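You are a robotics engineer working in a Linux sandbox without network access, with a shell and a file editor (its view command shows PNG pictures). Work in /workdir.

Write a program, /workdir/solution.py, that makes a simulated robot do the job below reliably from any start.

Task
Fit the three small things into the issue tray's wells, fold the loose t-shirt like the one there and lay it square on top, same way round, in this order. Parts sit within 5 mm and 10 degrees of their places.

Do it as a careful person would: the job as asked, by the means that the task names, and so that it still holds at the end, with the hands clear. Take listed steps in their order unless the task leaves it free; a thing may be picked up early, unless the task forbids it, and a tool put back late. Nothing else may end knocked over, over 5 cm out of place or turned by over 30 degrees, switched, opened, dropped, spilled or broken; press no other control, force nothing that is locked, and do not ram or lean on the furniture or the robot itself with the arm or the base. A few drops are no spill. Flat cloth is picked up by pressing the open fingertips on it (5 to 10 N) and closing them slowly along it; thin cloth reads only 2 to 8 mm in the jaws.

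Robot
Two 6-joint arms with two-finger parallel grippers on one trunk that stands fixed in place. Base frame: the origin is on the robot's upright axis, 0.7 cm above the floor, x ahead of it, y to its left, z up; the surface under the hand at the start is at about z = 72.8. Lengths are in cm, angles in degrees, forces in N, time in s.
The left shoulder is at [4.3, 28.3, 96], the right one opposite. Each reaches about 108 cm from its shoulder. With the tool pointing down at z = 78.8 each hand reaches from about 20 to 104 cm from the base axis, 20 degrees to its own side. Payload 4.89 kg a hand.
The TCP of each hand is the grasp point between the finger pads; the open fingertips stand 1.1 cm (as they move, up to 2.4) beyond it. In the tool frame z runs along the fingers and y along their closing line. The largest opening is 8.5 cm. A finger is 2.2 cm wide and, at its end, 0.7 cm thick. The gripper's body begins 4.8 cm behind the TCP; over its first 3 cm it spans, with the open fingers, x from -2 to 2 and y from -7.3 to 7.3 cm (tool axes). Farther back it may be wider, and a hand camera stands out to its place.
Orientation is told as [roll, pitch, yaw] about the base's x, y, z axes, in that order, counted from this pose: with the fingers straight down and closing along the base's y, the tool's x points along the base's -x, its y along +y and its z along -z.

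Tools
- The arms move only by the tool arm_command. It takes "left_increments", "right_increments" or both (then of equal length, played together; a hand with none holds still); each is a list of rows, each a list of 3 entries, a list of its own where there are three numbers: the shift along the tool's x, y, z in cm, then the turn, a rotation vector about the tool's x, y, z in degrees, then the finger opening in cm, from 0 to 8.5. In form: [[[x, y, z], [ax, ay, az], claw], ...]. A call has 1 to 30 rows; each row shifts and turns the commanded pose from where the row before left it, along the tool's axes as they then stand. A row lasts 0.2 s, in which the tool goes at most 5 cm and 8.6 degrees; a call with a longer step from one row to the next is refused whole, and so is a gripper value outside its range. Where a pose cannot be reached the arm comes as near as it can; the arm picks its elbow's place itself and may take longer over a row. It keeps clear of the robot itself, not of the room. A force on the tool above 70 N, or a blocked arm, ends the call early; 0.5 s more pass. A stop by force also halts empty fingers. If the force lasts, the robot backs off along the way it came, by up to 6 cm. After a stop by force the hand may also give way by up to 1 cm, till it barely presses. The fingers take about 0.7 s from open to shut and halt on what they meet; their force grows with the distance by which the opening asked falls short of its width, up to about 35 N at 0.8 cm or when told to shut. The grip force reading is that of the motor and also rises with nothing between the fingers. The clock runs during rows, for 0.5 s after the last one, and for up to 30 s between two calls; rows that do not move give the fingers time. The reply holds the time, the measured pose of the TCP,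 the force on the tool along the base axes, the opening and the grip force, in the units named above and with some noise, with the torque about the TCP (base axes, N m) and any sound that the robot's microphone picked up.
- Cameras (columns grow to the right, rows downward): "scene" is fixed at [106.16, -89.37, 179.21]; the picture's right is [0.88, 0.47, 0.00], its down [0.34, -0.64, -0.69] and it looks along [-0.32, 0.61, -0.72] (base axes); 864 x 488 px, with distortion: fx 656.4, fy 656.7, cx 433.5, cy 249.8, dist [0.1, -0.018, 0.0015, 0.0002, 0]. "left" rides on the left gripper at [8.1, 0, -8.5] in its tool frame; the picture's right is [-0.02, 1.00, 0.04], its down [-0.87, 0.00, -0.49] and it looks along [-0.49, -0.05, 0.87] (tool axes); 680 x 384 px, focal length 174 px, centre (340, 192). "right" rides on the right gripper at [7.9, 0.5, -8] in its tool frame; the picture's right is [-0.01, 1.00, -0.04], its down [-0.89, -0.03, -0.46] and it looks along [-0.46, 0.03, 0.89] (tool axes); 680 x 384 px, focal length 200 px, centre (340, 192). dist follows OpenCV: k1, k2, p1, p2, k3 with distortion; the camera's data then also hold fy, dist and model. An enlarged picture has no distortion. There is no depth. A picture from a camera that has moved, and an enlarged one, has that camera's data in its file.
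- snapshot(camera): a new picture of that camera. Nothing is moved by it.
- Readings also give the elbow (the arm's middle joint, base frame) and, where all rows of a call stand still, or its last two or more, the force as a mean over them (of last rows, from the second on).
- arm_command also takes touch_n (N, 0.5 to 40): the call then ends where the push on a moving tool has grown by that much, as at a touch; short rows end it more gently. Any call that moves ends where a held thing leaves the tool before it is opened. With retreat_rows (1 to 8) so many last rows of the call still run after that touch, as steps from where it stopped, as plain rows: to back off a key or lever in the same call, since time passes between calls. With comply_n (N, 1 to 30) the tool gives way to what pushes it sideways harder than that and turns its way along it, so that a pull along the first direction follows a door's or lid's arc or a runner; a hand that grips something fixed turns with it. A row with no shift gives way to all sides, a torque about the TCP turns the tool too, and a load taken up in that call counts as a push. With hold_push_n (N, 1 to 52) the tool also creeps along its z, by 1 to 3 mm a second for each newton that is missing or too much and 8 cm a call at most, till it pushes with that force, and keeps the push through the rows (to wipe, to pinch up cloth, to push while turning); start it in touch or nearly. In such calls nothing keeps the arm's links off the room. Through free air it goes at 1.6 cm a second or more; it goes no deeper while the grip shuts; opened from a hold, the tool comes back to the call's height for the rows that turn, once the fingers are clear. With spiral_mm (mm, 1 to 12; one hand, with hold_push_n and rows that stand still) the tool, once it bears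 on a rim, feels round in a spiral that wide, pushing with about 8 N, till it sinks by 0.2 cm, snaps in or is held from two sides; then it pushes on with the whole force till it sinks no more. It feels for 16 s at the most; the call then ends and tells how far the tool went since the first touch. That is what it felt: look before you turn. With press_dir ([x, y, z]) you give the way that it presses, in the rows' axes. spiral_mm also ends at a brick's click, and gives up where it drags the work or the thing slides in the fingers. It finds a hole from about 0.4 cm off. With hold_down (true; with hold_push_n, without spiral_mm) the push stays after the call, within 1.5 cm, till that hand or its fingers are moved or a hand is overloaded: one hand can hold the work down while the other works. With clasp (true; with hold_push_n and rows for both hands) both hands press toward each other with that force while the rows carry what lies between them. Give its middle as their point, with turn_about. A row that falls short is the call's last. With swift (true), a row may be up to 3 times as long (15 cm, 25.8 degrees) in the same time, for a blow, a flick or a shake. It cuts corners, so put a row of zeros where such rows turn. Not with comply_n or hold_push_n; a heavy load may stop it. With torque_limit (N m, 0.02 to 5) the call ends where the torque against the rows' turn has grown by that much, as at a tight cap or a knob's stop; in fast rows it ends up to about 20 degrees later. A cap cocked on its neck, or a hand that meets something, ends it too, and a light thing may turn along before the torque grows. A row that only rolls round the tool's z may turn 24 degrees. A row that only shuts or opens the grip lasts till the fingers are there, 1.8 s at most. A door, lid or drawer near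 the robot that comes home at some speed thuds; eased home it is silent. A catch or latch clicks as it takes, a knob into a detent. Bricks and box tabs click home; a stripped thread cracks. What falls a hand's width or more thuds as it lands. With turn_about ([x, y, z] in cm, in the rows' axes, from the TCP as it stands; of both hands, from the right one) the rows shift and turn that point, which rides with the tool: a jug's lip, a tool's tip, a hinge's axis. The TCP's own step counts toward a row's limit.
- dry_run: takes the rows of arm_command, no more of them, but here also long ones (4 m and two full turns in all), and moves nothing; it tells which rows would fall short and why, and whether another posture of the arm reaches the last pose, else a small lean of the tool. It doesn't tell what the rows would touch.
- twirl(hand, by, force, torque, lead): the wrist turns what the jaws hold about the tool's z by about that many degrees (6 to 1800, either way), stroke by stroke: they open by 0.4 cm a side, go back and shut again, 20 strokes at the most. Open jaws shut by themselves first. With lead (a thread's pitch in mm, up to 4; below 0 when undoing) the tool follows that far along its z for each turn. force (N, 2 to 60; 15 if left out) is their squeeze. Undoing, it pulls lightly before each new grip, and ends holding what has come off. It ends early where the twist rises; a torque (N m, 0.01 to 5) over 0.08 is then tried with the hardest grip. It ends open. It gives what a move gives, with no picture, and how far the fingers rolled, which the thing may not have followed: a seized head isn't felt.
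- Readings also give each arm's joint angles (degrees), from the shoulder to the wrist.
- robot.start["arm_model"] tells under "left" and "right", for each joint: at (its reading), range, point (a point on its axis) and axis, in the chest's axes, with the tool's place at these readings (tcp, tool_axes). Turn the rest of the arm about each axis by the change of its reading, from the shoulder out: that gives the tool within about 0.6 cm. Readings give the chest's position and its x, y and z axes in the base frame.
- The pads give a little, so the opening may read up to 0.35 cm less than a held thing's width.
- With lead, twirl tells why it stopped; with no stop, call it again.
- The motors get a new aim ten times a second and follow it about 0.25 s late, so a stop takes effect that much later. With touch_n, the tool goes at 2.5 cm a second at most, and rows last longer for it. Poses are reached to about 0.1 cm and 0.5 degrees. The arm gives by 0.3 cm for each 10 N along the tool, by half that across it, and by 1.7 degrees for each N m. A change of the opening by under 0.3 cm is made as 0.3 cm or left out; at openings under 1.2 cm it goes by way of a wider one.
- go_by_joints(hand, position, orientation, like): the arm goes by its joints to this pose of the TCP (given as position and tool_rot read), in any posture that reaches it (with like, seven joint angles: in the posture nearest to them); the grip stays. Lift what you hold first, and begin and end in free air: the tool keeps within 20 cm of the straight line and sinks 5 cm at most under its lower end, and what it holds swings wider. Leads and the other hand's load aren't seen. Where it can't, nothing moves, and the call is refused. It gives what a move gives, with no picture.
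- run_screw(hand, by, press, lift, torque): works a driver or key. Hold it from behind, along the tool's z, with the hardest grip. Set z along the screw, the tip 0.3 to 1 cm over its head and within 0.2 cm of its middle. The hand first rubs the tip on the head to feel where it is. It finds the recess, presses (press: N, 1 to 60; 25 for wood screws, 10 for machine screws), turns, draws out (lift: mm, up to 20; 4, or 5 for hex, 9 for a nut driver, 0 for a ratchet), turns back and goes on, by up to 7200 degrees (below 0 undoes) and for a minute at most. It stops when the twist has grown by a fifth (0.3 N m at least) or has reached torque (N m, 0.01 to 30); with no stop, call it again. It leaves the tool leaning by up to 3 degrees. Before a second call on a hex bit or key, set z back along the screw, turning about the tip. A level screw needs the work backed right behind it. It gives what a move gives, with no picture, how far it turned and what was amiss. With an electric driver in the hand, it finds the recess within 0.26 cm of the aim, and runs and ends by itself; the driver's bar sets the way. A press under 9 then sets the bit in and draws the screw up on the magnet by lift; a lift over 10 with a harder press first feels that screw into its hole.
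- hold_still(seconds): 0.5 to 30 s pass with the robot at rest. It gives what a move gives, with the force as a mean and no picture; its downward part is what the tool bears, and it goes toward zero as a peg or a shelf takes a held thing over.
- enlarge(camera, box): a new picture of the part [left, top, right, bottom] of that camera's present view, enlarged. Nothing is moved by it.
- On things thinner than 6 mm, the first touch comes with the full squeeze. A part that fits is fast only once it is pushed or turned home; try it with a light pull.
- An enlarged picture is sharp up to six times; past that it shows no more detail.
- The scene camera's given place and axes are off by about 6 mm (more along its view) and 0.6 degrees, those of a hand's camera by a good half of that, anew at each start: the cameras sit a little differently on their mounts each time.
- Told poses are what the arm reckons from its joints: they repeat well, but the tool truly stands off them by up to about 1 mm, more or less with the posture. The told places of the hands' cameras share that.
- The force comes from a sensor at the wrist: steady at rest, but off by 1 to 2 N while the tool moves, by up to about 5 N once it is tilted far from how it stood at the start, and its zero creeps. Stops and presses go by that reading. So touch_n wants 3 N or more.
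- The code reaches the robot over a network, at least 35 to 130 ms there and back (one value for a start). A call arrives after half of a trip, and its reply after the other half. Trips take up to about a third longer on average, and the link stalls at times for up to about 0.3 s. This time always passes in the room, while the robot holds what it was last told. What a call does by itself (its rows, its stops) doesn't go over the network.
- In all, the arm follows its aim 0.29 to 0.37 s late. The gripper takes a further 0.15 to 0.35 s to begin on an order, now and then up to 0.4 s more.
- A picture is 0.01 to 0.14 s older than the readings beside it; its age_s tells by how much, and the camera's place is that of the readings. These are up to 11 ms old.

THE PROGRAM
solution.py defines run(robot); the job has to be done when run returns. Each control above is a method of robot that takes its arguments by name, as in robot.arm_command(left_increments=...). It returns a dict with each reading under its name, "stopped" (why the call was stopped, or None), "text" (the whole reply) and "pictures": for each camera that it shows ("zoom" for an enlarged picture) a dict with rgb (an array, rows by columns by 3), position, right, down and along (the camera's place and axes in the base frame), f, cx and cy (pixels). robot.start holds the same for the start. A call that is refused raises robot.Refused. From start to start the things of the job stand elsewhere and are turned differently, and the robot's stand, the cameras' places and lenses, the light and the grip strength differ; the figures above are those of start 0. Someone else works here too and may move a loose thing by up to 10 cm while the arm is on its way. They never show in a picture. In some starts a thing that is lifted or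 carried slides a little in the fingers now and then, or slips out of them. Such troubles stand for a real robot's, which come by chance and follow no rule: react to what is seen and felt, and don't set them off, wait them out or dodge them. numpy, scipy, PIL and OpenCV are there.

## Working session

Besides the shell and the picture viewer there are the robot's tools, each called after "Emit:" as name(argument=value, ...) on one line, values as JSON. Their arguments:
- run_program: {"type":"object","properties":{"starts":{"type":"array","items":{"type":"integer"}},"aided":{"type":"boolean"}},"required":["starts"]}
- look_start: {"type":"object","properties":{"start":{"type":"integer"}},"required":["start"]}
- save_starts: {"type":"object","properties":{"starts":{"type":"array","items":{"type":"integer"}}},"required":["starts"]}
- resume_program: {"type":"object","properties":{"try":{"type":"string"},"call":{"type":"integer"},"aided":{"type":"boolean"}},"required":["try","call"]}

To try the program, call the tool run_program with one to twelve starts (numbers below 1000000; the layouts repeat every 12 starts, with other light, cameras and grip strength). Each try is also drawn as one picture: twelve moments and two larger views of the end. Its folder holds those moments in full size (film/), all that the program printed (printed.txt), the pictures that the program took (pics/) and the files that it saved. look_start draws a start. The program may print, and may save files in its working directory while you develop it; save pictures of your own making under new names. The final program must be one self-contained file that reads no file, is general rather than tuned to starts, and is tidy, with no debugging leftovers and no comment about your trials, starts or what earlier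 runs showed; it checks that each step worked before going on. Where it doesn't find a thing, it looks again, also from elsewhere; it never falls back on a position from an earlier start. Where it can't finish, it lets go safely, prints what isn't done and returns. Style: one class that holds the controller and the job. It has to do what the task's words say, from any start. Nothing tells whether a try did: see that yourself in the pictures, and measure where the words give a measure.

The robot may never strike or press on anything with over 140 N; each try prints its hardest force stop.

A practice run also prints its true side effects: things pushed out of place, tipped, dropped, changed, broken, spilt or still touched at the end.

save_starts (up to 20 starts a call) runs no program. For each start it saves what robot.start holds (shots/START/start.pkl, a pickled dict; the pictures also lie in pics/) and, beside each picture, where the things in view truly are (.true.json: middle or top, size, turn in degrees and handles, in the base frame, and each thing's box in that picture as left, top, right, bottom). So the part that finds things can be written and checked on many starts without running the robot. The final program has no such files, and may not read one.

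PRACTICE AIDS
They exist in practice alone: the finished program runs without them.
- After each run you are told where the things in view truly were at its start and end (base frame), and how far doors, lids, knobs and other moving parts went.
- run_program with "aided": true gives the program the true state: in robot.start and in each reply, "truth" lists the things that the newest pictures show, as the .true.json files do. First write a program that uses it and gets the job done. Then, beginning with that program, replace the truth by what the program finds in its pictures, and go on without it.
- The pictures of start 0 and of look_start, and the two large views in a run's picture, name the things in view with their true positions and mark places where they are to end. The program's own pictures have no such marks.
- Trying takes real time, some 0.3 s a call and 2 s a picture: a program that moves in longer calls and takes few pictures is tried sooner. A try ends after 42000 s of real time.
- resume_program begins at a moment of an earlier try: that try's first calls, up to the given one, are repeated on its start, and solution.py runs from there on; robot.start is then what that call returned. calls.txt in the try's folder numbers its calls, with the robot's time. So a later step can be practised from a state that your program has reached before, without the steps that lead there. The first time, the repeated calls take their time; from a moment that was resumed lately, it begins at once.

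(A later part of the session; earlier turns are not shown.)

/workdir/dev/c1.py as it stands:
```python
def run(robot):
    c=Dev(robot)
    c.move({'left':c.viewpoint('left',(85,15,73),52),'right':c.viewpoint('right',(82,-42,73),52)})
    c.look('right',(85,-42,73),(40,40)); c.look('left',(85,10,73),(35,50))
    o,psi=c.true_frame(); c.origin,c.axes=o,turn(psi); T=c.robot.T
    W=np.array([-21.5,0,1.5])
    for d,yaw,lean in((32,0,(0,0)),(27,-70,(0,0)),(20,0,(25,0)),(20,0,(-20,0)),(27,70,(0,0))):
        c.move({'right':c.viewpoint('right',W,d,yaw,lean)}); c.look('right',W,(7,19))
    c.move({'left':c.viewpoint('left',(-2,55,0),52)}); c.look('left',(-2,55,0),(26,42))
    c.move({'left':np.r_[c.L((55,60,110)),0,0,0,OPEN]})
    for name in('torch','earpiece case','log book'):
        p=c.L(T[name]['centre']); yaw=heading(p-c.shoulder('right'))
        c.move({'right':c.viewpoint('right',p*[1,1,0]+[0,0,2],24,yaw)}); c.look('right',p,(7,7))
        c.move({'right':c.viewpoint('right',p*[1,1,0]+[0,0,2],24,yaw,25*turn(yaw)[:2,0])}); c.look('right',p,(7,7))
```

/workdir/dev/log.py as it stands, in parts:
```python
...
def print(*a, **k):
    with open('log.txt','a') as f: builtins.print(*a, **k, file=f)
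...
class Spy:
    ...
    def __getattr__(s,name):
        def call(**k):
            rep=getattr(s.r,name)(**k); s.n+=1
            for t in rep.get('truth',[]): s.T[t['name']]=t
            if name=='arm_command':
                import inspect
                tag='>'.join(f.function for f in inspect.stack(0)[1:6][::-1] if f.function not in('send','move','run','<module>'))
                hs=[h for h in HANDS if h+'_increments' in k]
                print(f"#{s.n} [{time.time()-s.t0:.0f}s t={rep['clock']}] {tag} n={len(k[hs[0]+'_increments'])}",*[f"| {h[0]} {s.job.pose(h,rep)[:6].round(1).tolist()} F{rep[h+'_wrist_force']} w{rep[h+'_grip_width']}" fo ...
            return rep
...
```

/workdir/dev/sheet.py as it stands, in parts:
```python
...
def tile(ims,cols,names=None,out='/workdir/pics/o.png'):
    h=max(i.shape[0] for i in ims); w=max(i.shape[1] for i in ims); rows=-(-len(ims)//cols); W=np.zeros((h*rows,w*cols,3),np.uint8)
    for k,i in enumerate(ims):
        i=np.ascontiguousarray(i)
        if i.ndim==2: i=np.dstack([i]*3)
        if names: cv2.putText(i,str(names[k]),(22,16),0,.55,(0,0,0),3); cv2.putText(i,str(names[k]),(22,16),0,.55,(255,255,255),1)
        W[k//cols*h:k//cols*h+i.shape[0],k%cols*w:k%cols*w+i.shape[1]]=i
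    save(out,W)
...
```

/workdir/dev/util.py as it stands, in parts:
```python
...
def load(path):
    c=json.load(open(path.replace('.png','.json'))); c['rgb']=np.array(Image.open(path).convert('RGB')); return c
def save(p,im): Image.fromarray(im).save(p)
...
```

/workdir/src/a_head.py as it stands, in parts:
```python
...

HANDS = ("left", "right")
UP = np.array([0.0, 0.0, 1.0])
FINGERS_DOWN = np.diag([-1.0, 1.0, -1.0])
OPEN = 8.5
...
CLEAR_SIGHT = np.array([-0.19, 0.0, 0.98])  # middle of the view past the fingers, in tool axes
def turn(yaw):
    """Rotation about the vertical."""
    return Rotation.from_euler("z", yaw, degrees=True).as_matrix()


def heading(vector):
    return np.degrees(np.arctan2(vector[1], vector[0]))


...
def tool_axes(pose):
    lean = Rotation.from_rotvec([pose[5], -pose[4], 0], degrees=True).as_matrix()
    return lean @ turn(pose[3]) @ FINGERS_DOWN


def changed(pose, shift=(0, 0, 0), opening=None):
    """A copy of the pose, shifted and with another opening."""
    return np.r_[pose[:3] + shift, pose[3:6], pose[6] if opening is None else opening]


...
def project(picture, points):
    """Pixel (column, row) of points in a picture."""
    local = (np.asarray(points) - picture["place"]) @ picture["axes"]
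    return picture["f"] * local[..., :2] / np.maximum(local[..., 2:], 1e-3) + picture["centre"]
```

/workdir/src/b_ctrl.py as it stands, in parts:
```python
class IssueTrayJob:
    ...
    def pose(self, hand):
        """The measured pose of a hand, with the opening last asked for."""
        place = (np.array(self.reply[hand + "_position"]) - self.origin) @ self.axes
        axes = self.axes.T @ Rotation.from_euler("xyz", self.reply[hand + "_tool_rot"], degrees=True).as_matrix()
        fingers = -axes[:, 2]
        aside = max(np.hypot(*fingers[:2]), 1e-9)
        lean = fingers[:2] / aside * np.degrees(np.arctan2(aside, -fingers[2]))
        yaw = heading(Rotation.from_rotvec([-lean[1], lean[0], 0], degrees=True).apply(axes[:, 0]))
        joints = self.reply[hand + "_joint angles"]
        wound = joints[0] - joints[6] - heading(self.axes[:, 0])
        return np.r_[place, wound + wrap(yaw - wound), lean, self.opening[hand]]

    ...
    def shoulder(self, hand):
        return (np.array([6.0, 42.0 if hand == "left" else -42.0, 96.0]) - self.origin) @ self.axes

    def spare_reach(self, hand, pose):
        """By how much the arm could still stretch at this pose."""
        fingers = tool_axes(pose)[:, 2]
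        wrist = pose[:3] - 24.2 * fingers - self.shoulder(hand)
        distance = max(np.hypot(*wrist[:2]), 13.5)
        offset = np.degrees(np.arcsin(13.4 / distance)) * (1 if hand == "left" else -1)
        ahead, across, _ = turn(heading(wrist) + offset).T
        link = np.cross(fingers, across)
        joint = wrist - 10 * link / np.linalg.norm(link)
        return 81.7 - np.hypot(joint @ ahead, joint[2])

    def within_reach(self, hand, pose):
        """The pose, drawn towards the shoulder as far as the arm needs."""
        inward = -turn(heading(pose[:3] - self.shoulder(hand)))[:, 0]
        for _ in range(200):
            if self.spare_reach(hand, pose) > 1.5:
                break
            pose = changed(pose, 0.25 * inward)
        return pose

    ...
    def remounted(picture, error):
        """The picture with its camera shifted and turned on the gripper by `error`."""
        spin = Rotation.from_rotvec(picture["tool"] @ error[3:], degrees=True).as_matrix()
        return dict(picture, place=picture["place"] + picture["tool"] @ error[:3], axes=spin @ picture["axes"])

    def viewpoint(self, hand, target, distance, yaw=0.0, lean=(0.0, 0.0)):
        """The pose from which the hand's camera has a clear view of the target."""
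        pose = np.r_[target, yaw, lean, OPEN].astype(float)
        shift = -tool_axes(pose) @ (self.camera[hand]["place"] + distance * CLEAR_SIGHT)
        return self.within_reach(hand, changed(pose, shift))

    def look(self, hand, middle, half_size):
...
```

```bash
cd /workdir && python - <<'E'
import re
p='src/b_ctrl.py'; s=open(p).read()
s=s.replace('wound = joints[0] - joints[6] - heading(self.axes[:, 0])','wound = SIDE[hand] * (joints[6] - joints[0]) - heading(self.axes[:, 0])')
s=s.replace('42.0 if hand == "left" else -42.0','42.0 * SIDE[hand]').replace('* (1 if hand == "left" else -1)','* SIDE[hand]')
s=s.replace('''    def within_reach(self''','''    def outward(self, hand, point):
        """The level direction from the shoulder to a point."""
        return turn(heading(point[:3] - self.shoulder(hand)))[:, 0]

    def least_leaning(self, hand, pose_for, most):
        """Of the poses pose_for(lean), the most upright that the arm reaches with ease."""
        poses = []
        for lean in np.arange(0.0, most + 0.1):
            pose = pose_for(lean)
            poses.append((self.spare_reach(hand, pose), lean, pose))
            if poses[-1][0] > 2.0:
                break
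        return max(poses)[2]

    def within_reach(self''')
s=s.replace('''        inward = -turn(heading(pose[:3] - self.shoulder(hand)))[:, 0]
''','').replace('changed(pose, 0.25 * inward)','changed(pose, -0.25 * self.outward(hand, pose))')
s=s.replace('''        pose = np.r_[target, yaw, lean, OPEN].astype(float)
        shift = -tool_axes(pose) @ (self.camera[hand]["place"] + distance * CLEAR_SIGHT)
        return self.within_reach(hand, changed(pose, shift))
''','''        def pose_for(more):
            pose = np.r_[target, yaw, lean + more * self.outward(hand, target)[:2], OPEN]
            return changed(pose, -tool_axes(pose) @ (self.camera[hand]["place"] + distance * CLEAR_SIGHT))

        return self.within_reach(hand, self.least_leaning(hand, pose_for, 35))
''')
open(p,'w').write(s)
p='src/a_head.py'; s=open(p).read()
s=s.replace('HANDS = ("left", "right")\n','HANDS = ("left", "right")\nSIDE = {"left": 1, "right": -1}\n'); open(p,'w').write(s)
p='dev/log.py'; s=open(p).read()
s=s.replace("'stopped','taken'))","'stopped','taken','arm_model'))"); open(p,'w').write(s)
E
cat src/a_head.py src/b_ctrl.py dev/log.py dev/c1.py > solution.py && python dev/fake.py 0 && cut -c1-120 /tmp/fake/x_start0/log.txt | tail -7
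```

```text
0 ok 29.0 []
#16 [0s t=18.6]  n=13 | l [-40.6, 103.8, 37.1, 0.1, -0.0, -0.0] F[0.0, 0.0, 0.0] w8.5
#17 [0s t=20.6]  n=7 | r [1.1, 22.5, 17.6, 17.7, -0.0, -0.0] F[0.0, 0.0, 0.0] w8.5
#19 [0s t=22.0]  n=4 | r [-5.5, 20.4, 17.5, 17.7, 23.8, 7.6] F[0.0, 0.0, 0.0] w8.5
#21 [0s t=23.4]  n=4 | r [8.6, 24.1, 17.9, 17.2, 7.6, 2.4] F[0.0, 0.0, 0.0] w8.5
#23 [0s t=24.6]  n=3 | r [4.1, 22.7, 17.5, 17.2, 23.9, 7.4] F[0.0, 0.0, 0.0] w8.5
#25 [0s t=28.0]  n=14 | r [-23.6, 74.3, 17.9, 54.5, 8.7, 12.2] F[0.0, 0.0, 0.0] w8.5
#27 [0s t=29.0]  n=2 | r [-25.1, 72.1, 17.5, 54.4, 14.6, 20.3] F[0.0, 0.0, 0.0] w8.5
```

Emit:
run_program(starts=[0,1,2,3,4,5,6,7,8,9,10,11], aided=true)

```text
start 0: the program ran to its end; ended at 33 s after 28 calls; force stops 0; side effects: none; picture: runs/011_start0/film.png
truly, at the start (base frame, cm): log book middle [69.2, 30.0, 73.7], turned -82.0 degrees; earpiece case middle [94.9, -23.9, 74.0], turned -130.0 degrees; torch middle [85.1, -25.2, 77.5], turned -109.0 degrees; yellow t-shirt middle [86.3, 11.0, 73.3], its own corners (two of the hem, then the upper outer ends) [[110.0, 36.6, 73.0], [105.1, -12.9, 73.0], [70.3, -24.4, 73.1], [103.9, 39.1, 73.1]], the middle of its top edge [98.7, 1.0, 73.4], 61% lying open; issue tray middle [85.1, -47.3, 73.9], turned -96.0 degrees
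truly, at the end (base frame, cm): log book middle [69.2, 30.0, 73.7], turned -82.0 degrees; earpiece case middle [94.9, -23.9, 74.0], turned -130.0 degrees; torch middle [85.1, -25.2, 77.5], turned -109.0 degrees; yellow t-shirt middle [86.3, 11.0, 73.3], its own corners (two of the hem, then the upper outer ends) [[110.0, 36.6, 73.0], [105.1, -12.9, 73.0], [70.3, -24.4, 73.1], [103.9, 39.1, 73.1]], the middle of its top edge [98.7, 1.0, 73.4], 61% lying open; new speaker middle [83.3, 56.9, 73.5], turned -51.0 degrees

start 1: the program ran to its end; ended at 34 s after 28 calls; force stops 0; side effects: none; picture: runs/011_start1/film.png
truly, at the start (base frame, cm): log book middle [65.4, 26.2, 75.1], turned -97.0 degrees; earpiece case middle [93.4, -15.5, 75.4], turned -85.0 degrees; torch middle [80.3, -20.1, 78.8], turned -106.0 degrees; yellow t-shirt middle [84.3, 16.3, 74.7], its own corners (two of the hem, then the upper outer ends) [[106.5, 43.3, 74.4], [104.5, -6.4, 74.4], [70.4, -19.9, 74.5], [100.2, 45.5, 74.5]], the middle of its top edge [97.3, 7.1, 74.8], 61% lying open; issue tray middle [86.6, -41.9, 75.3], turned -92.0 degrees; folded yellow t-shirt middle [91.2, -42.1, 75.5]
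truly, at the end (base frame, cm): log book middle [65.4, 26.2, 75.1], turned -97.0 degrees; earpiece case middle [93.4, -15.5, 75.4], turned -85.0 degrees; torch middle [80.3, -20.1, 78.8], turned -106.0 degrees; yellow t-shirt middle [84.3, 16.3, 74.7], its own corners (two of the hem, then the upper outer ends) [[106.5, 43.3, 74.4], [104.5, -6.4, 74.4], [70.4, -19.9, 74.5], [100.2, 45.5, 74.5]], the middle of its top edge [97.3, 7.1, 74.8], 61% lying open

start 2: the program ran to its end; ended at 35 s after 28 calls; force stops 0; side effects: none; picture: runs/011_start2/film.png
truly, at the start (base frame, cm): log book middle [66.8, 20.0, 74.4], turned -89.0 degrees; earpiece case middle [89.8, -24.7, 74.7], turned -105.0 degrees; torch middle [82.9, -30.4, 78.1], turned -94.0 degrees; yellow t-shirt middle [85.5, 6.5, 73.9], its own corners (two of the hem, then the upper outer ends) [[110.6, 30.8, 73.7], [103.0, -18.4, 73.7], [67.6, -27.9, 73.8], [104.6, 33.6, 73.8]], the middle of its top edge [97.4, -4.2, 74.1], 61% lying open; issue tray middle [81.1, -51.7, 74.6], turned -99.0 degrees
truly, at the end (base frame, cm): log book middle [66.8, 20.0, 74.4], turned -89.0 degrees; earpiece case middle [89.8, -24.7, 74.7], turned -105.0 degrees; torch middle [82.9, -30.4, 78.1], turned -94.0 degrees; yellow t-shirt middle [85.5, 6.5, 73.9], its own corners (two of the hem, then the upper outer ends) [[110.6, 30.8, 73.7], [103.0, -18.4, 73.7], [67.6, -27.9, 73.8], [104.6, 33.6, 73.8]], the middle of its top edge [97.4, -4.2, 74.1], 61% lying open; new speaker middle [89.7, 42.8, 74.1], turned -102.0 degrees

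start 3: the program ran to its end; ended at 32 s after 28 calls; force stops 0; side effects: none; picture: runs/011_start3/film.png
truly, at the start (base frame, cm): log book middle [70.0, 30.8, 74.4], turned -92.0 degrees; earpiece case middle [93.0, -20.7, 74.7], turned -58.0 degrees; torch middle [85.4, -22.4, 78.1], turned -106.0 degrees; yellow t-shirt middle [86.6, 10.9, 73.9], its own corners (two of the hem, then the upper outer ends) [[109.6, 37.3, 73.7], [106.1, -12.4, 73.7], [71.6, -24.8, 73.8], [103.4, 39.6, 73.8]], the middle of its top edge [99.3, 1.3, 74.1], 61% lying open; issue tray middle [87.0, -47.3, 74.6], turned -94.0 degrees; folded yellow t-shirt middle [91.6, -47.6, 74.8]
truly, at the end (base frame, cm): log book middle [70.0, 30.8, 74.4], turned -92.0 degrees; earpiece case middle [93.0, -20.7, 74.7], turned -58.0 degrees; torch middle [85.4, -22.4, 78.1], turned -106.0 degrees; yellow t-shirt middle [86.6, 10.9, 73.9], its own corners (two of the hem, then the upper outer ends) [[109.6, 37.3, 73.7], [106.1, -12.4, 73.7], [71.6, -24.8, 73.8], [103.4, 39.6, 73.8]], the middle of its top edge [99.3, 1.3, 74.1], 61% lying open; new speaker middle [80.2, 53.3, 74.1], turned -141.0 degrees

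start 4: the program ran to its end; ended at 35 s after 28 calls; force stops 0; side effects: none; picture: runs/011_start4/film.png
truly, at the start (base frame, cm): log book middle [65.4, 29.3, 73.5], turned -78.0 degrees; earpiece case middle [95.2, -19.6, 73.8], turned -79.0 degrees; torch middle [86.1, -20.9, 77.3], turned -125.0 degrees; yellow t-shirt middle [85.5, 14.5, 73.1], its own corners (two of the hem, then the upper outer ends) [[107.2, 41.9, 72.8], [106.1, -7.8, 72.8], [72.2, -21.9, 72.9], [100.9, 43.9, 72.9]], the middle of its top edge [98.6, 5.5, 73.2], 61% lying open; issue tray middle [88.7, -43.6, 73.7], turned -91.0 degrees; folded yellow t-shirt middle [93.3, -43.7, 74.0]
truly, at the end (base frame, cm): log book middle [65.4, 29.3, 73.5], turned -78.0 degrees; earpiece case middle [95.2, -19.6, 73.8], turned -79.0 degrees; torch middle [86.1, -20.9, 77.3], turned -125.0 degrees; yellow t-shirt middle [85.5, 14.5, 73.1], its own corners (two of the hem, then the upper outer ends) [[107.2, 41.9, 72.8], [106.1, -7.8, 72.8], [72.2, -21.9, 72.9], [100.9, 43.9, 72.9]], the middle of its top edge [98.6, 5.5, 73.2], 61% lying open; new speaker middle [84.5, 59.9, 73.3], turned -134.0 degrees

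start 5: the program ran to its end; ended at 33 s after 28 calls; force stops 0; side effects: none; picture: runs/011_start5/film.png
truly, at the start (base frame, cm): log book middle [65.9, 7.2, 74.6], turned -101.0 degrees; earpiece case middle [82.2, -30.7, 74.9], turned -97.0 degrees; torch middle [89.7, -25.3, 78.3], turned -100.0 degrees; yellow t-shirt middle [85.1, 3.6, 74.2], its own corners (two of the hem, then the upper outer ends) [[110.1, 28.0, 73.9], [102.6, -21.2, 73.9], [67.2, -30.8, 74.0], [104.1, 30.8, 74.0]], the middle of its top edge [97.0, -7.1, 74.3], 61% lying open; issue tray middle [80.8, -54.5, 74.8], turned -99.0 degrees; folded yellow t-shirt middle [85.4, -55.2, 75.0]
truly, at the end (base frame, cm): log book middle [65.9, 7.2, 74.6], turned -101.0 degrees; earpiece case middle [82.2, -30.7, 74.9], turned -97.0 degrees; torch middle [89.7, -25.3, 78.3], turned -100.0 degrees; yellow t-shirt middle [85.1, 3.6, 74.2], its own corners (two of the hem, then the upper outer ends) [[110.1, 28.0, 73.9], [102.6, -21.2, 73.9], [67.2, -30.8, 74.0], [104.1, 30.8, 74.0]], the middle of its top edge [97.0, -7.1, 74.3], 61% lying open

start 6: the program ran to its end; ended at 32 s after 28 calls; force stops 0; side effects: none; picture: runs/011_start6/film.png
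truly, at the start (base frame, cm): log book middle [66.4, 18.5, 73.7], turned -77.0 degrees; earpiece case middle [87.8, -23.5, 74.0], turned -66.0 degrees; torch middle [93.2, -14.6, 77.4], turned -78.0 degrees; yellow t-shirt middle [85.9, 11.2, 73.2], its own corners (two of the hem, then the upper outer ends) [[108.6, 37.7, 72.9], [105.7, -11.9, 72.9], [71.3, -24.8, 73.0], [102.4, 40.0, 73.0]], the middle of its top edge [98.7, 1.6, 73.4], 61% lying open; issue tray middle [87.0, -47.1, 73.9], turned -93.0 degrees; folded yellow t-shirt middle [91.6, -47.4, 74.1]
truly, at the end (base frame, cm): log book middle [66.4, 18.5, 73.7], turned -77.0 degrees; earpiece case middle [87.8, -23.5, 74.0], turned -66.0 degrees; torch middle [93.2, -14.6, 77.4], turned -78.0 degrees; yellow t-shirt middle [85.9, 11.2, 73.2], its own corners (two of the hem, then the upper outer ends) [[108.6, 37.7, 72.9], [105.7, -11.9, 72.9], [71.3, -24.8, 73.0], [102.4, 40.0, 73.0]], the middle of its top edge [98.7, 1.6, 73.4], 61% lying open

start 7: the program ran to its end; ended at 34 s after 28 calls; force stops 0; side effects: none; picture: runs/011_start7/film.png
truly, at the start (base frame, cm): log book middle [69.7, 28.1, 75.2], turned -89.0 degrees; earpiece case middle [92.0, -15.0, 75.5], turned -90.0 degrees; torch middle [85.8, -22.8, 79.0], turned -71.0 degrees; yellow t-shirt middle [85.8, 12.8, 74.8], its own corners (two of the hem, then the upper outer ends) [[108.4, 39.4, 74.5], [105.6, -10.3, 74.5], [71.3, -23.2, 74.6], [102.2, 41.6, 74.6]], the middle of its top edge [98.6, 3.3, 74.9], 61% lying open; issue tray middle [87.0, -45.5, 75.4], turned -93.0 degrees; folded yellow t-shirt middle [91.6, -45.7, 75.7]
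truly, at the end (base frame, cm): log book middle [69.7, 28.1, 75.2], turned -89.0 degrees; earpiece case middle [92.0, -15.0, 75.5], turned -90.0 degrees; torch middle [85.8, -22.8, 79.0], turned -71.0 degrees; yellow t-shirt middle [85.8, 12.8, 74.8], its own corners (two of the hem, then the upper outer ends) [[108.4, 39.4, 74.5], [105.6, -10.3, 74.5], [71.3, -23.2, 74.6], [102.2, 41.6, 74.6]], the middle of its top edge [98.6, 3.3, 74.9], 61% lying open; new speaker middle [90.4, 58.1, 75.0], turned -87.0 degrees

start 8: the program ran to its end; ended at 35 s after 28 calls; force stops 0; side effects: none; picture: runs/011_start8/film.png
truly, at the start (base frame, cm): log book middle [66.2, 16.4, 74.5], turned -117.0 degrees; earpiece case middle [83.2, -26.8, 74.8], turned -80.0 degrees; torch middle [91.2, -20.8, 78.2], turned -84.0 degrees; yellow t-shirt middle [84.6, 6.1, 74.0], its own corners (two of the hem, then the upper outer ends) [[108.9, 31.3, 73.7], [102.9, -18.1, 73.7], [67.9, -28.9, 73.9], [102.8, 33.9, 73.9]], the middle of its top edge [96.8, -4.2, 74.2], 61% lying open; issue tray middle [82.2, -52.1, 74.7], turned -97.0 degrees; folded yellow t-shirt middle [86.8, -52.6, 74.9]
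truly, at the end (base frame, cm): log book middle [66.2, 16.4, 74.5], turned -117.0 degrees; earpiece case middle [83.2, -26.8, 74.8], turned -80.0 degrees; torch middle [91.2, -20.8, 78.2], turned -84.0 degrees; yellow t-shirt middle [84.6, 6.1, 74.0], its own corners (two of the hem, then the upper outer ends) [[108.9, 31.3, 73.7], [102.9, -18.1, 73.7], [67.9, -28.9, 73.9], [102.8, 33.9, 73.9]], the middle of its top edge [96.8, -4.2, 74.2], 61% lying open

start 9: the program ran to its end; ended at 33 s after 28 calls; force stops 0; side effects: none; picture: runs/011_start9/film.png
truly, at the start (base frame, cm): log book middle [69.5, 24.8, 74.1], turned -126.0 degrees; earpiece case middle [94.9, -26.3, 74.4], turned -85.0 degrees; torch middle [85.6, -25.4, 77.8], turned -62.0 degrees; yellow t-shirt middle [87.0, 9.9, 73.6], its own corners (two of the hem, then the upper outer ends) [[111.1, 35.2, 73.3], [105.4, -14.3, 73.3], [70.4, -25.2, 73.4], [105.0, 37.7, 73.4]], the middle of its top edge [99.2, -0.3, 73.8], 61% lying open; issue tray middle [84.8, -48.4, 74.3], turned -97.0 degrees; folded yellow t-shirt middle [89.4, -48.9, 74.5]
truly, at the end (base frame, cm): log book middle [69.5, 24.8, 74.1], turned -126.0 degrees; earpiece case middle [94.9, -26.3, 74.4], turned -85.0 degrees; torch middle [85.6, -25.4, 77.8], turned -62.0 degrees; yellow t-shirt middle [87.0, 9.9, 73.6], its own corners (two of the hem, then the upper outer ends) [[111.1, 35.2, 73.3], [105.4, -14.3, 73.3], [70.4, -25.2, 73.4], [105.0, 37.7, 73.4]], the middle of its top edge [99.2, -0.3, 73.8], 61% lying open; new speaker middle [88.8, 48.5, 73.8], turned -50.0 degrees

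start 10: the program ran to its end; ended at 32 s after 28 calls; force stops 0; side effects: none; picture: runs/011_start10/film.png
truly, at the start (base frame, cm): log book middle [67.1, 31.0, 73.8], turned -67.0 degrees; earpiece case middle [91.8, -23.4, 74.1], turned -97.0 degrees; torch middle [92.1, -15.6, 77.5], turned -111.0 degrees; yellow t-shirt middle [85.5, 12.1, 73.3], its own corners (two of the hem, then the upper outer ends) [[108.2, 38.7, 73.0], [105.2, -11.0, 73.0], [70.8, -23.7, 73.2], [102.0, 40.9, 73.2]], the middle of its top edge [98.3, 2.6, 73.5], 61% lying open; issue tray middle [86.4, -46.1, 74.0], turned -94.0 degrees; folded yellow t-shirt middle [91.0, -46.4, 74.2]
truly, at the end (base frame, cm): log book middle [67.1, 31.0, 73.8], turned -67.0 degrees; earpiece case middle [91.8, -23.4, 74.1], turned -97.0 degrees; torch middle [92.1, -15.6, 77.5], turned -111.0 degrees; yellow t-shirt middle [85.5, 12.1, 73.3], its own corners (two of the hem, then the upper outer ends) [[108.2, 38.7, 73.0], [105.2, -11.0, 73.0], [70.8, -23.7, 73.2], [102.0, 40.9, 73.2]], the middle of its top edge [98.3, 2.6, 73.5], 61% lying open; new speaker middle [88.3, 48.6, 73.5], turned -53.0 degrees

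start 11: the program ran to its end; ended at 32 s after 28 calls; force stops 0; side effects: none; picture: runs/011_start11/film.png
truly, at the start (base frame, cm): log book middle [63.8, 29.1, 74.6], turned -67.0 degrees; earpiece case middle [91.1, -9.7, 74.9], turned -97.0 degrees; torch middle [83.7, -13.4, 78.4], turned -67.0 degrees; yellow t-shirt middle [83.7, 21.4, 74.2], its own corners (two of the hem, then the upper outer ends) [[103.5, 50.1, 73.9], [105.7, 0.4, 73.9], [72.8, -15.9, 74.0], [97.1, 51.7, 74.0]], the middle of its top edge [97.4, 13.2, 74.3], 61% lying open; issue tray middle [90.7, -36.5, 74.8], turned -88.0 degrees; folded yellow t-shirt middle [95.3, -36.3, 75.1]; new speaker middle [81.3, 61.9, 74.4], turned -52.0 degrees
truly, at the end (base frame, cm): log book middle [63.8, 29.1, 74.6], turned -67.0 degrees; earpiece case middle [91.1, -9.7, 74.9], turned -97.0 degrees; torch middle [83.7, -13.4, 78.4], turned -67.0 degrees; yellow t-shirt middle [83.7, 21.4, 74.2], its own corners (two of the hem, then the upper outer ends) [[103.5, 50.1, 73.9], [105.7, 0.4, 73.9], [72.8, -15.9, 74.0], [97.1, 51.7, 74.0]], the middle of its top edge [97.4, 13.2, 74.3], 61% lying open; new speaker middle [81.3, 61.9, 74.4], turned -52.0 degrees
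```

```bash
cd /workdir && cut -c1-150 runs/011_start0/log.txt | head -8; grep -h -o "STOP.*\|NOTE.*" runs/011_*/log.txt | sort | uniq -c | cut -c1-200; cat > dev/lab.py <<'E'
import sys,glob,re,pickle,os
sys.path.insert(0,'/workdir/dev')
import numpy as np, cv2
from PIL import Image
from sheet import tile,num
import util
np.set_printoptions(precision=2,suppress=True,linewidth=200)
src=''.join(open(f).read() for f in sorted(glob.glob('/workdir/src/*.py')))
open('/tmp/job.py','w').write(src); sys.path.insert(0,'/tmp')
from job import *
def dirs(run): return sorted(glob.glob(f'/workdir/runs/{run}_start*'),key=num)
def looks(d):
    out=[]
    for f in sorted(glob.glob(d+'/look*.pkl')):
        p=pickle.load(open(f,'rb')); p['n']=f[-7:-4]; p['rgb']=np.array(Image.open(f'{d}/pics/{f[-7:-4]}_zoom.png').convert('RGB')); out.append(p)
    return out
def job(p):
    j=IssueTrayJob.__new__(IssueTrayJob); vars(j).update(p['state']); return j
def fit(im,w,h):
    k=min(w/im.shape[1],h/im.shape[0]); return cv2.resize(im,None,fx=k,fy=k,interpolation=cv2.INTER_AREA)
E
python - <<'E'
import sys; sys.path.insert(0,'/workdir/dev')
from lab import *
L=looks(dirs('011')[2]); print([(p['rgb'].shape[:2],round(p['f']),p['centre']) for p in L])
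tile([fit(p['rgb'],470,330) for p in L[:9]],3)
E
```

```text
#1 [2s t=2.5] _run_code n=9 | l [80.4, 15.9, 115.4, -0.0, 3.8, -1.2] F[-0.1, 0.4, -0.1] w8.51 | r [79.9, -42.5, 116.0, 0.0, -0.0, 0.1] F[-0.6, 0.2, -0
#4 [4s t=4.7] _run_code n=6 | r [-19.7, -0.6, 25.0, -0.0, 0.1, 0.1] F[-0.3, 0.3, 0.2] w8.51 ('NOTE', "right joints allow a turn about the tool's z of"
#6 [6s t=7.4] _run_code n=9 | r [-21.0, -2.7, 20.0, -69.8, -0.0, -0.0] F[-0.2, 0.3, 0.3] w8.51 ('NOTE', "right joints allow a turn about the tool's z 
#8 [9s t=10.7] _run_code n=12 | r [-22.8, -0.5, 13.8, -0.0, 25.1, -0.4] F[0.0, -1.8, 1.3] w8.51 ('NOTE', "right joints allow a turn about the tool's z
#10 [11s t=12.7] _run_code n=6 | r [-13.7, -0.5, 11.0, 0.1, -20.3, -0.0] F[-0.4, 1.1, -0.9] w8.51 ('NOTE', "right joints allow a turn about the tool's
#12 [14s t=16.0] _run_code n=12 | r [-20.1, 2.3, 20.0, 70.1, 0.0, 0.3] F[-0.2, 0.4, 0.0] w8.51 ('NOTE', "right joints allow a turn about the tool's z 
#14 [15s t=17.2] _run_code n=2 | l [-9.4, 56.7, 42.0, 0.3, 7.7, -2.5] F[0.2, 0.5, 0.4] w8.51 ('NOTE', "left joints allow a turn about the tool's z of"
#16 [18s t=20.7] _run_code n=13 | l [-40.3, 104.0, 37.3, -0.1, 0.2, -0.0] F[-0.1, -0.3, 0.2] w8.51 ('NOTE', "left joints allow a turn about the tool's
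     11 NOTE', "left joints allow a turn about the tool's z of", [130.0, -210.0])
      1 NOTE', "left joints allow a turn about the tool's z of", [140.0, -200.0])
     12 NOTE', "left joints allow a turn about the tool's z of", [180.0, -160.0])
     12 NOTE', "left joints allow a turn about the tool's z of", [180.0, -160.0]) ('NOTE', "right joints allow a turn about the tool's z of", [180.0, -160.0])
      4 NOTE', "right joints allow a turn about the tool's z of", [110.0, -230.0])
      2 NOTE', "right joints allow a turn about the tool's z of", [120.0, -220.0])
      6 NOTE', "right joints allow a turn about the tool's z of", [120.0, -230.0])
     99 NOTE', "right joints allow a turn about the tool's z of", [180.0, -160.0])
      2 NOTE', "right joints allow a turn about the tool's z of", [190.0, -150.0])
      7 NOTE', "right joints allow a turn about the tool's z of", [190.0, -160.0])
     12 NOTE', "right joints allow a turn about the tool's z of", [250.0, -90.0])Traceback (most recent call last):
  File "<stdin>", line 3, in <module>
  File "/workdir/dev/lab.py", line 15, in looks
    p=pickle.load(open(f,'rb')); p['n']=f[-7:-4]; p['rgb']=np.array(Image.open(f'{d}/pics/{f[-7:-4]}_zoom.png').convert('RGB')); out.append(p)
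                                                                    ~~~~~~~~~~^^^^^^^^^^^^^^^^^^^^^^^^^^^^^^^^^
    fp = builtins.open(filename, "rb")
FileNotFoundError: [Errno 2] No such file or directory: '/workdir/runs/011_start2/pics/005_zoom.png'
```

View /workdir/pics/o.png

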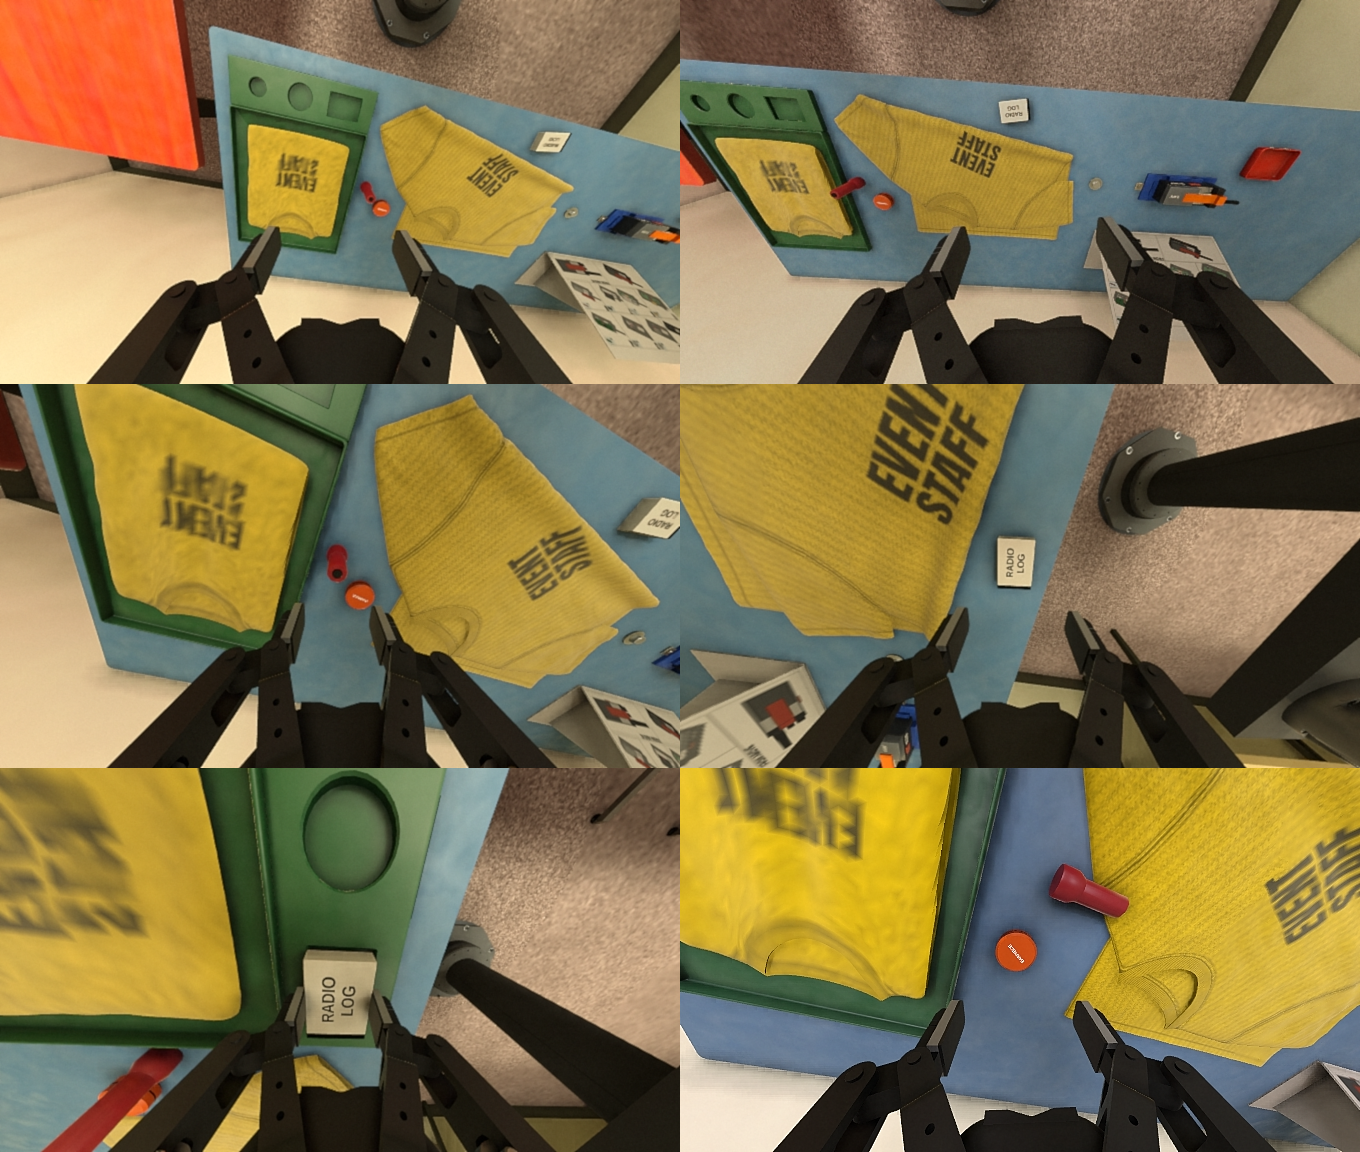

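```bash
cd /workdir && ls runs/011_start2 runs/011_start2/pics | grep -v json | tr '\n' ' '; head -8 runs/011_start2/calls.txt | cut -c1-150; df -h /workdir | tail -1
```

```text
runs/011_start2: calls.txt film film.png log.txt look002.pkl look003.pkl look005.pkl look007.pkl look009.pkl look011.pkl look013.pkl look015.pkl look018.pkl look020.pkl look022.pkl look024.pkl look026.pkl look028.pkl pics printed.txt solution.py  runs/011_start2/pics: 000_left.png 000_right.png 000_scene.png 002_zoom.png 003_zoom.png 006_zoom.png 008_zoom.png 011_zoom.png 013_zoom.png 016_zoom.png 018_zoom.png 022_zoom.png 024_zoom.png 027_zoom.png 029_zoom.png 032_zoom.png 034_zoom.png 1 3.1 s arm_command
2 3.2 s enlarge
3 3.3 s enlarge
4 6.0 s arm_command
5 6.1 s enlarge
6 8.5 s arm_command
7 8.6 s enlarge
8 11.7 s arm_command
/dev/vda        252G  2.9G   79G   4% /
```

```bash
cd /workdir && python - <<'E'
p='dev/lab.py'; s=open(p).read()
s=s.replace("""    for f in sorted(glob.glob(d+'/look*.pkl')):""","""    for f,g in zip(sorted(glob.glob(d+'/look*.pkl')),sorted(glob.glob(d+'/pics/*_zoom.png'))):""").replace("f'{d}/pics/{f[-7:-4]}_zoom.png'","g")
open(p,'w').write(s)
p='dev/log.py'; s=open(p).read()
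s=s.replace("'taken','arm_model'))","'taken','arm_model','left joints','right joints'))").replace("'run','<module>'","'run','<module>','_run_code','_run_module_as_main','main'"); open(p,'w').write(s)
E
python - <<'E'
import sys; sys.path.insert(0,'/workdir/dev')
from lab import *
L=looks(dirs('011')[2]); print([(p['rgb'].shape[:2],round(p['f']),p['centre']) for p in L])
tile([fit(p['rgb'],470,330) for p in L[:9]],3)
E
```

```text
[((384, 680), 270, array([372.1, 290.9])), ((384, 680), 225, array([392. , 248.2])), ((384, 680), 488, array([377.9, 353.3])), ((384, 680), 280, array([316.7, 301.7])), ((384, 680), 242, array([372.1, 260.6])), ((384, 680), 326, array([375.2, 297.8])), ((384, 680), 280, array([398.5, 301.7])), ((384, 680), 289, array([350.3, 318.7])), ((384, 680), 430, array([350.4, 344.9])), ((384, 680), 522, array([332.2, 374.7])), ((384, 680), 474, array([352.8, 372.8])), ((384, 680), 522, array([338. , 421.6])), ((384, 680), 447, array([375.9, 368.4])), ((384, 680), 481, array([380.1, 410.5]))]
```

View /workdir/pics/o.png

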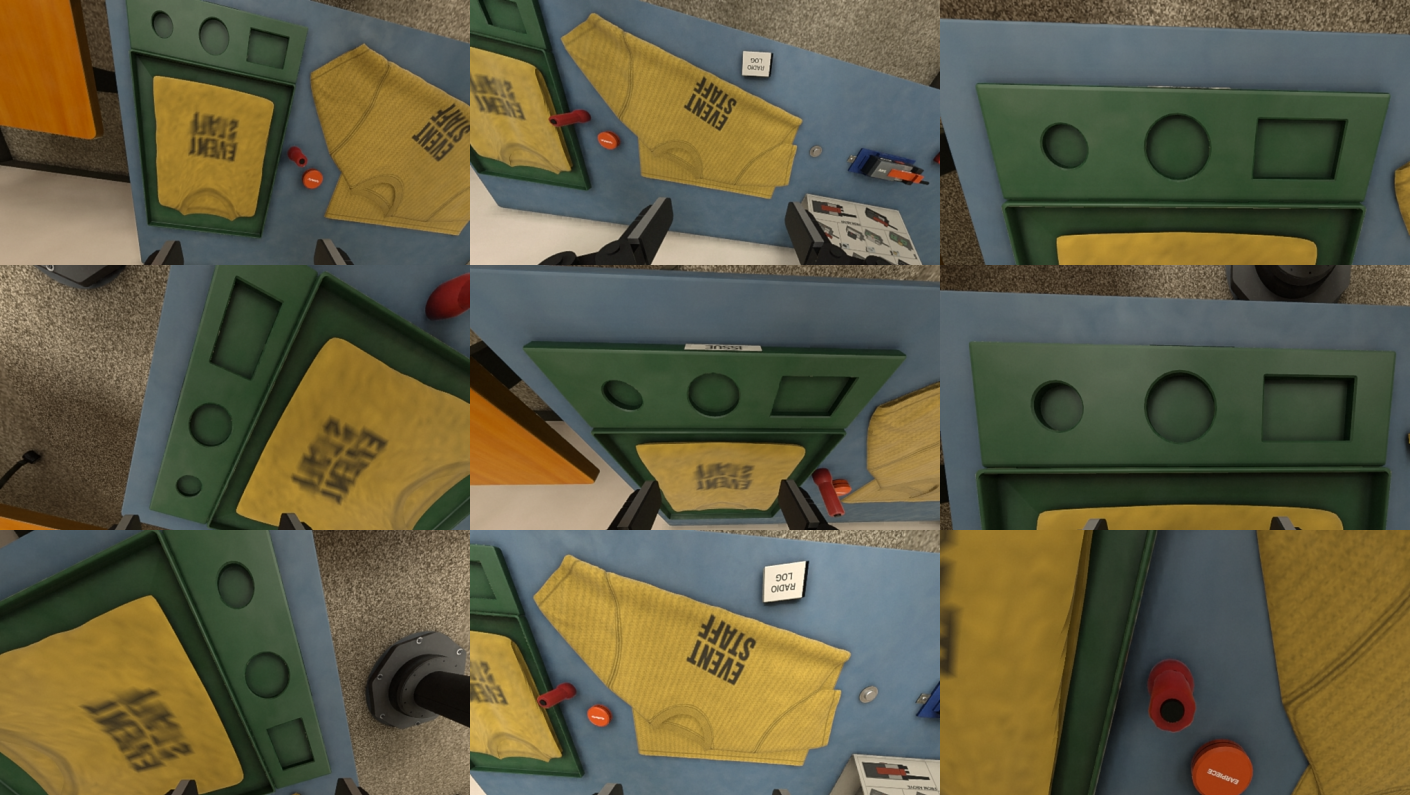

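```bash
cd /workdir && cat > src/a_vision.py <<'E'
def on_level(picture, pixels, height):
    """The points at this height that pixels show."""
    rays = np.c_[(pixels - picture["centre"]) / picture["f"], np.ones(len(pixels))] @ picture["axes"].T
    return picture["place"] + rays * ((height - picture["place"][2]) / rays[:, 2])[:, None]


def sample(picture, image, points):
    """Values of an image, which belongs to the picture, at a grid of points."""
    pixels = project(picture, points).astype(np.float32)
    return cv2.remap(image, pixels[..., 0], pixels[..., 1], cv2.INTER_LINEAR, borderMode=cv2.BORDER_REPLICATE)


def level_grid(middle, half_size, step):
    x, y = (np.arange(-round(half / step), round(half / step) + 1) * step for half in half_size)
    return np.stack(np.meshgrid(x, y, [0.0], indexing="ij"), -1)[:, :, 0] + middle


def placed(points, place):
    """Points of a thing that stands at place = (x, y, z, yaw)."""
    return np.asarray(points, float) @ turn(place[3]).T + place[:3]


def edge(corners, height=0.0, step=0.5):
    """Points and outward normals, side by side, along an anticlockwise run of corners."""
    runs = []
    for start, end in zip(np.array(corners[:-1], float), np.array(corners[1:], float)):
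        length = np.linalg.norm(end - start)
        count = max(1, round(length / step))
        along = (end - start) / length
        runs += [[*(start + along * length * (k + 0.5) / count), height, along[1], -along[0], 0] for k in range(count)]
    return np.array(runs)


def circle(radius, x=0.0, y=0.0):
    angles = np.linspace(0, 2 * np.pi, 37)
    return np.c_[x + radius * np.cos(angles), y + radius * np.sin(angles)]


def rectangle(length, width, x=0.0, y=0.0):
    return np.array([[1, -1], [1, 1], [-1, 1], [-1, -1], [1, -1]]) * [length / 2, width / 2] + [x, y]


def match_outline(picture, image, outline, middle, search, yaws, step):
    """Place (x, y, z, yaw) where the image rises best outwards across an outline, and a score up to 1."""
    shapes = [outline.reshape(-1, 2, 3) @ turn(yaw).T for yaw in yaws]
    half = np.ceil(np.abs(np.vstack(shapes)[:, 0, :2]).max(0) / step).astype(int)
    grid = level_grid(middle + UP * outline[0, 2], half * step + search, step)
    level = cv2.GaussianBlur(sample(picture, image, grid), (0, 0), 1.2)
    slope = np.dstack(np.gradient(level))
    slope /= np.linalg.norm(slope, axis=2, keepdims=True) + 0.02
    best = (-1.0, None)
    for yaw, shape in zip(yaws, shapes):
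        stencil = np.zeros((*(2 * half + 1), 2), np.float32)
        np.add.at(stencil, tuple((np.round(shape[:, 0, :2] / step).astype(int) + half).T), shape[:, 1, :2])
        scores = cv2.matchTemplate(slope, stencil, cv2.TM_CCORR) / len(outline)
        if scores.max() > best[0]:
            spot = grid[tuple(np.unravel_index(scores.argmax(), scores.shape) + half)]
            best = (scores.max(), np.r_[spot[:2], middle[2], yaw])
    return best[::-1]


def edge_pixels(picture, image, outline, place, span):
    """For each point of a placed outline, the pixel near it where the image rises most outwards."""
    points, normals = placed(outline[:, :3], place), outline[:, 3:] @ turn(place[3]).T
    offsets = np.linspace(-span, span, 41)
    profiles = sample(picture, image, points[:, None] + offsets[:, None] * normals[:, None])
    rise = ndimage.gaussian_filter1d(profiles, 2.5, axis=1, order=1)
    return project(picture, points + offsets[rise.argmax(1), None] * normals)


def edge_misses(picture, pixels, outline, place):
    points, normals = placed(outline[:, :3], place), outline[:, 3:] @ turn(place[3]).T
    return ((on_level(picture, pixels, points[:, 2]) - points) * normals).sum(1)


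def paleness(picture):
    """Low on the dark green tray and lower still in its wells."""
    return picture["rgb"][..., 1:].sum(2, dtype=np.float32) + 20


def yellowness(picture):
    rgb = cv2.GaussianBlur(picture["rgb"].astype(np.float32), (0, 0), 0.8)
    return (rgb[..., :2].min(2) - rgb[..., 2]) / (rgb.sum(2) + 30)


E
cat > /tmp/t1.py <<'E'
import sys,time; sys.path.insert(0,'/workdir/dev')
from lab import *
def model(g):
    H=g[0]
    wells=np.vstack([edge(circle(g[1],g[2],g[3]),H,9),edge(circle(g[4],g[5],g[6]),H,9)])
    r=edge(rectangle(5.5,8),H); r[:,:2]=r[:,:2]*[g[7]/5.5,g[8]/8]+g[9:11]
    deck=edge([(-16.5,17.5),(-26.5,17.5),(-26.5,-17.5),(-16.5,-17.5)],H,1)
    return np.vstack([wells,r,deck])
g0=np.array([1.5,2,-21.5,-11,2.95,-21.5,-1,5.5,8,-21.5,10])
rim=edge([(-16,-17.5),(26.5,-17.5),(26.5,17.5),(-16,17.5)],2.2,1)
G=[]
for d in dirs('011'):
    L=looks(d); o,psi=L[2]['origin'],heading(L[2]['frame'][:,0]); t=time.time()
    M=model(g0); p=L[0]
    pl,sc=match_outline(p,np.log(paleness(p)),np.vstack([M,rim]),np.array([85,-42,73.3]),(20,25),np.arange(-40,41,1.5),0.3)
    print(num(d),'coarse',pl-np.r_[o,psi],round(sc,2),round(time.time()-t,2),end=' ')
    obs=[]
    for p in L[2:7]:
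        pl,sc=match_outline(p,np.log(paleness(p)),M,np.zeros(3),(3,3),np.arange(-2,2.1,1),0.12); print(round(sc,2),end=' ')
        obs.append(edge_pixels(p,paleness(p),M,pl,0.4))
    def res(x):
        M=model(x[6:]); return np.r_[np.concatenate([edge_misses(IssueTrayJob.remounted(p,x[:6]),q,M,np.zeros(4)) for p,q in zip(L[2:7],obs)])/0.05,x[:6]/0.35]
    r=least_squares(res,np.r_[np.zeros(6),g0],loss='cauchy'); G.append(r.x[6:]); print('\n   ',r.x,np.median(abs(r.fun))*.05)
print(np.mean(G,0),np.std(G,0))
E
python /tmp/t1.py
```

```text
0 coarse [-0.1   0.5   0.5   0.15] 0.78 0.27 0.85 0.72 0.8 0.83 0.76 
    [  0.12  -0.27  -0.02   0.05  -0.33   0.04   1.46   2.01 -21.52 -10.96   2.97 -21.54  -1.02   5.55   8.   -21.54   9.99] 0.03117992297157339
1 coarse [ 0.2 -0.4 -0.9 -0.2] 0.73 0.26 0.73 0.69 0.58 0.56 0.63 
    [  0.32   0.08  -0.16   0.1   -0.36   0.55   1.39   2.   -21.55 -10.95   2.91 -21.57  -1.06   5.43   8.03 -21.57   9.83] 0.04096488524927899
2 coarse [ 0.6   0.4  -0.2   0.28] 0.7 0.26 0.78 0.73 0.68 0.8 0.69 
    [ -0.04  -0.35   0.24  -0.06   0.44   0.07   1.4    2.   -21.51 -10.98   2.96 -21.54  -1.01   5.54   7.99 -21.53   9.97] 0.027008740062235997
3 coarse [ 0.1  -0.1  -0.2   0.03] 0.82 0.24 0.84 0.78 0.72 0.83 0.77 
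    [  0.21   0.05   0.08   0.01  -0.07  -0.18   1.41   2.   -21.54 -11.01   2.96 -21.57  -1.05   5.54   7.99 -21.57   9.93] 0.0336131519830829
4 coarse [-0.1  -0.2   0.7   0.27] 0.66 0.25 0.63 0.56 0.57 0.57 0.55 
    [  0.01   0.13   0.19  -0.2   -0.    -0.09   1.53   2.   -21.5  -11.03   2.96 -21.52  -1.08   5.5    8.01 -21.52   9.91] 0.03770036101563079
5 coarse [-0.3  -0.4  -0.4   0.17] 0.61 0.24 0.81 0.8 0.78 0.7 0.76 
    [ -0.23  -0.17   0.36  -0.43  -0.26   0.07   1.42   2.01 -21.53 -11.01   2.96 -21.54  -1.06   5.52   8.   -21.53   9.95] 0.03382607811170857
6 coarse [-0.2   0.    0.5  -0.65] 0.79 0.24 0.83 0.75 0.72 0.7 0.71 
    [  0.23  -0.44  -0.17  -0.2   -0.47  -0.23   1.36   2.   -21.57 -10.96   2.95 -21.58  -1.05   5.5    7.94 -21.6    9.89] 0.03511122977094619
7 coarse [ 7.   -0.4  -1.    0.72] 0.28 0.26 0.67 0.6 0.57 0.64 0.59 
    [  0.12   0.    -0.03  -0.03   0.44   0.18   1.57   2.01 -21.5  -11.03   2.97 -21.51  -1.07   5.56   8.01 -21.49   9.94] 0.0330346170860949
8 coarse [-0.2  -0.1  -0.3  -0.07] 0.54 0.25 0.78 0.62 0.73 0.73 0.61 
    [ -0.43   0.14   0.19   0.13   0.2    0.25   1.43   2.   -21.54 -11.     2.96 -21.57  -1.04   5.52   7.98 -21.58   9.94] 0.03756453891088233
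9 coarse [ 0.5  -0.5   0.1  -0.43] 0.85 0.25 0.82 0.77 0.78 0.81 0.75 
    [  0.15  -0.03  -0.05  -0.41   0.25  -0.09   1.39   1.96 -21.46 -11.02   2.94 -21.5   -1.02   5.52   8.01 -21.51   9.94] 0.03142954442527996
10 coarse [-0.2  -0.1   0.4  -0.55] 0.72 0.25 0.76 0.72 0.68 0.73 0.74 
    [ -0.01  -0.25  -0.23  -0.36   0.13  -0.08   1.48   1.97 -21.45 -11.05   2.96 -21.49  -1.08   5.55   8.03 -21.48   9.93] 0.033454888944691036
11 coarse [ 0.    0.5  -0.4   0.97] 0.68 0.24 0.78 0.74 0.67 0.75 0.71 
    [ -0.02  -0.49   0.35  -0.13  -0.02   0.11   1.45   2.   -21.64 -11.01   2.97 -21.68  -1.04   5.54   8.01 -21.69   9.95] 0.037226158005598364
[  1.44   2.   -21.53 -11.     2.96 -21.55  -1.05   5.52   8.   -21.55   9.93] [0.06 0.02 0.05 0.03 0.02 0.05 0.02 0.03 0.02 0.05 0.04]
```

```bash
cd /workdir && python - <<'E'
import sys; sys.path.insert(0,'/workdir/dev')
from lab import *
tile([fit(looks(d)[0]['rgb'],360,204) for d in dirs('011')],4,out='/tmp/a.png')
ims=[]
for k,name in((8,'torch'),(9,'torch'),(10,'earpiece case'),(12,'log book')):
  for d in dirs('011'):
    p=looks(d)[k]; c=project(p,p['middle']); r=p['f']*0.27
    ims.append(cv2.resize(cv2.getRectSubPix(p['rgb'],(int(2*r),int(2*r)),tuple(map(float,c))),(120,120),interpolation=cv2.INTER_AREA))
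tile(ims,12,out='/tmp/b.png')
util.save('pics/o.png',np.vstack([np.array(Image.open(f'/tmp/{x}.png')) for x in 'ab']))
E
```

```text
(no output)
```

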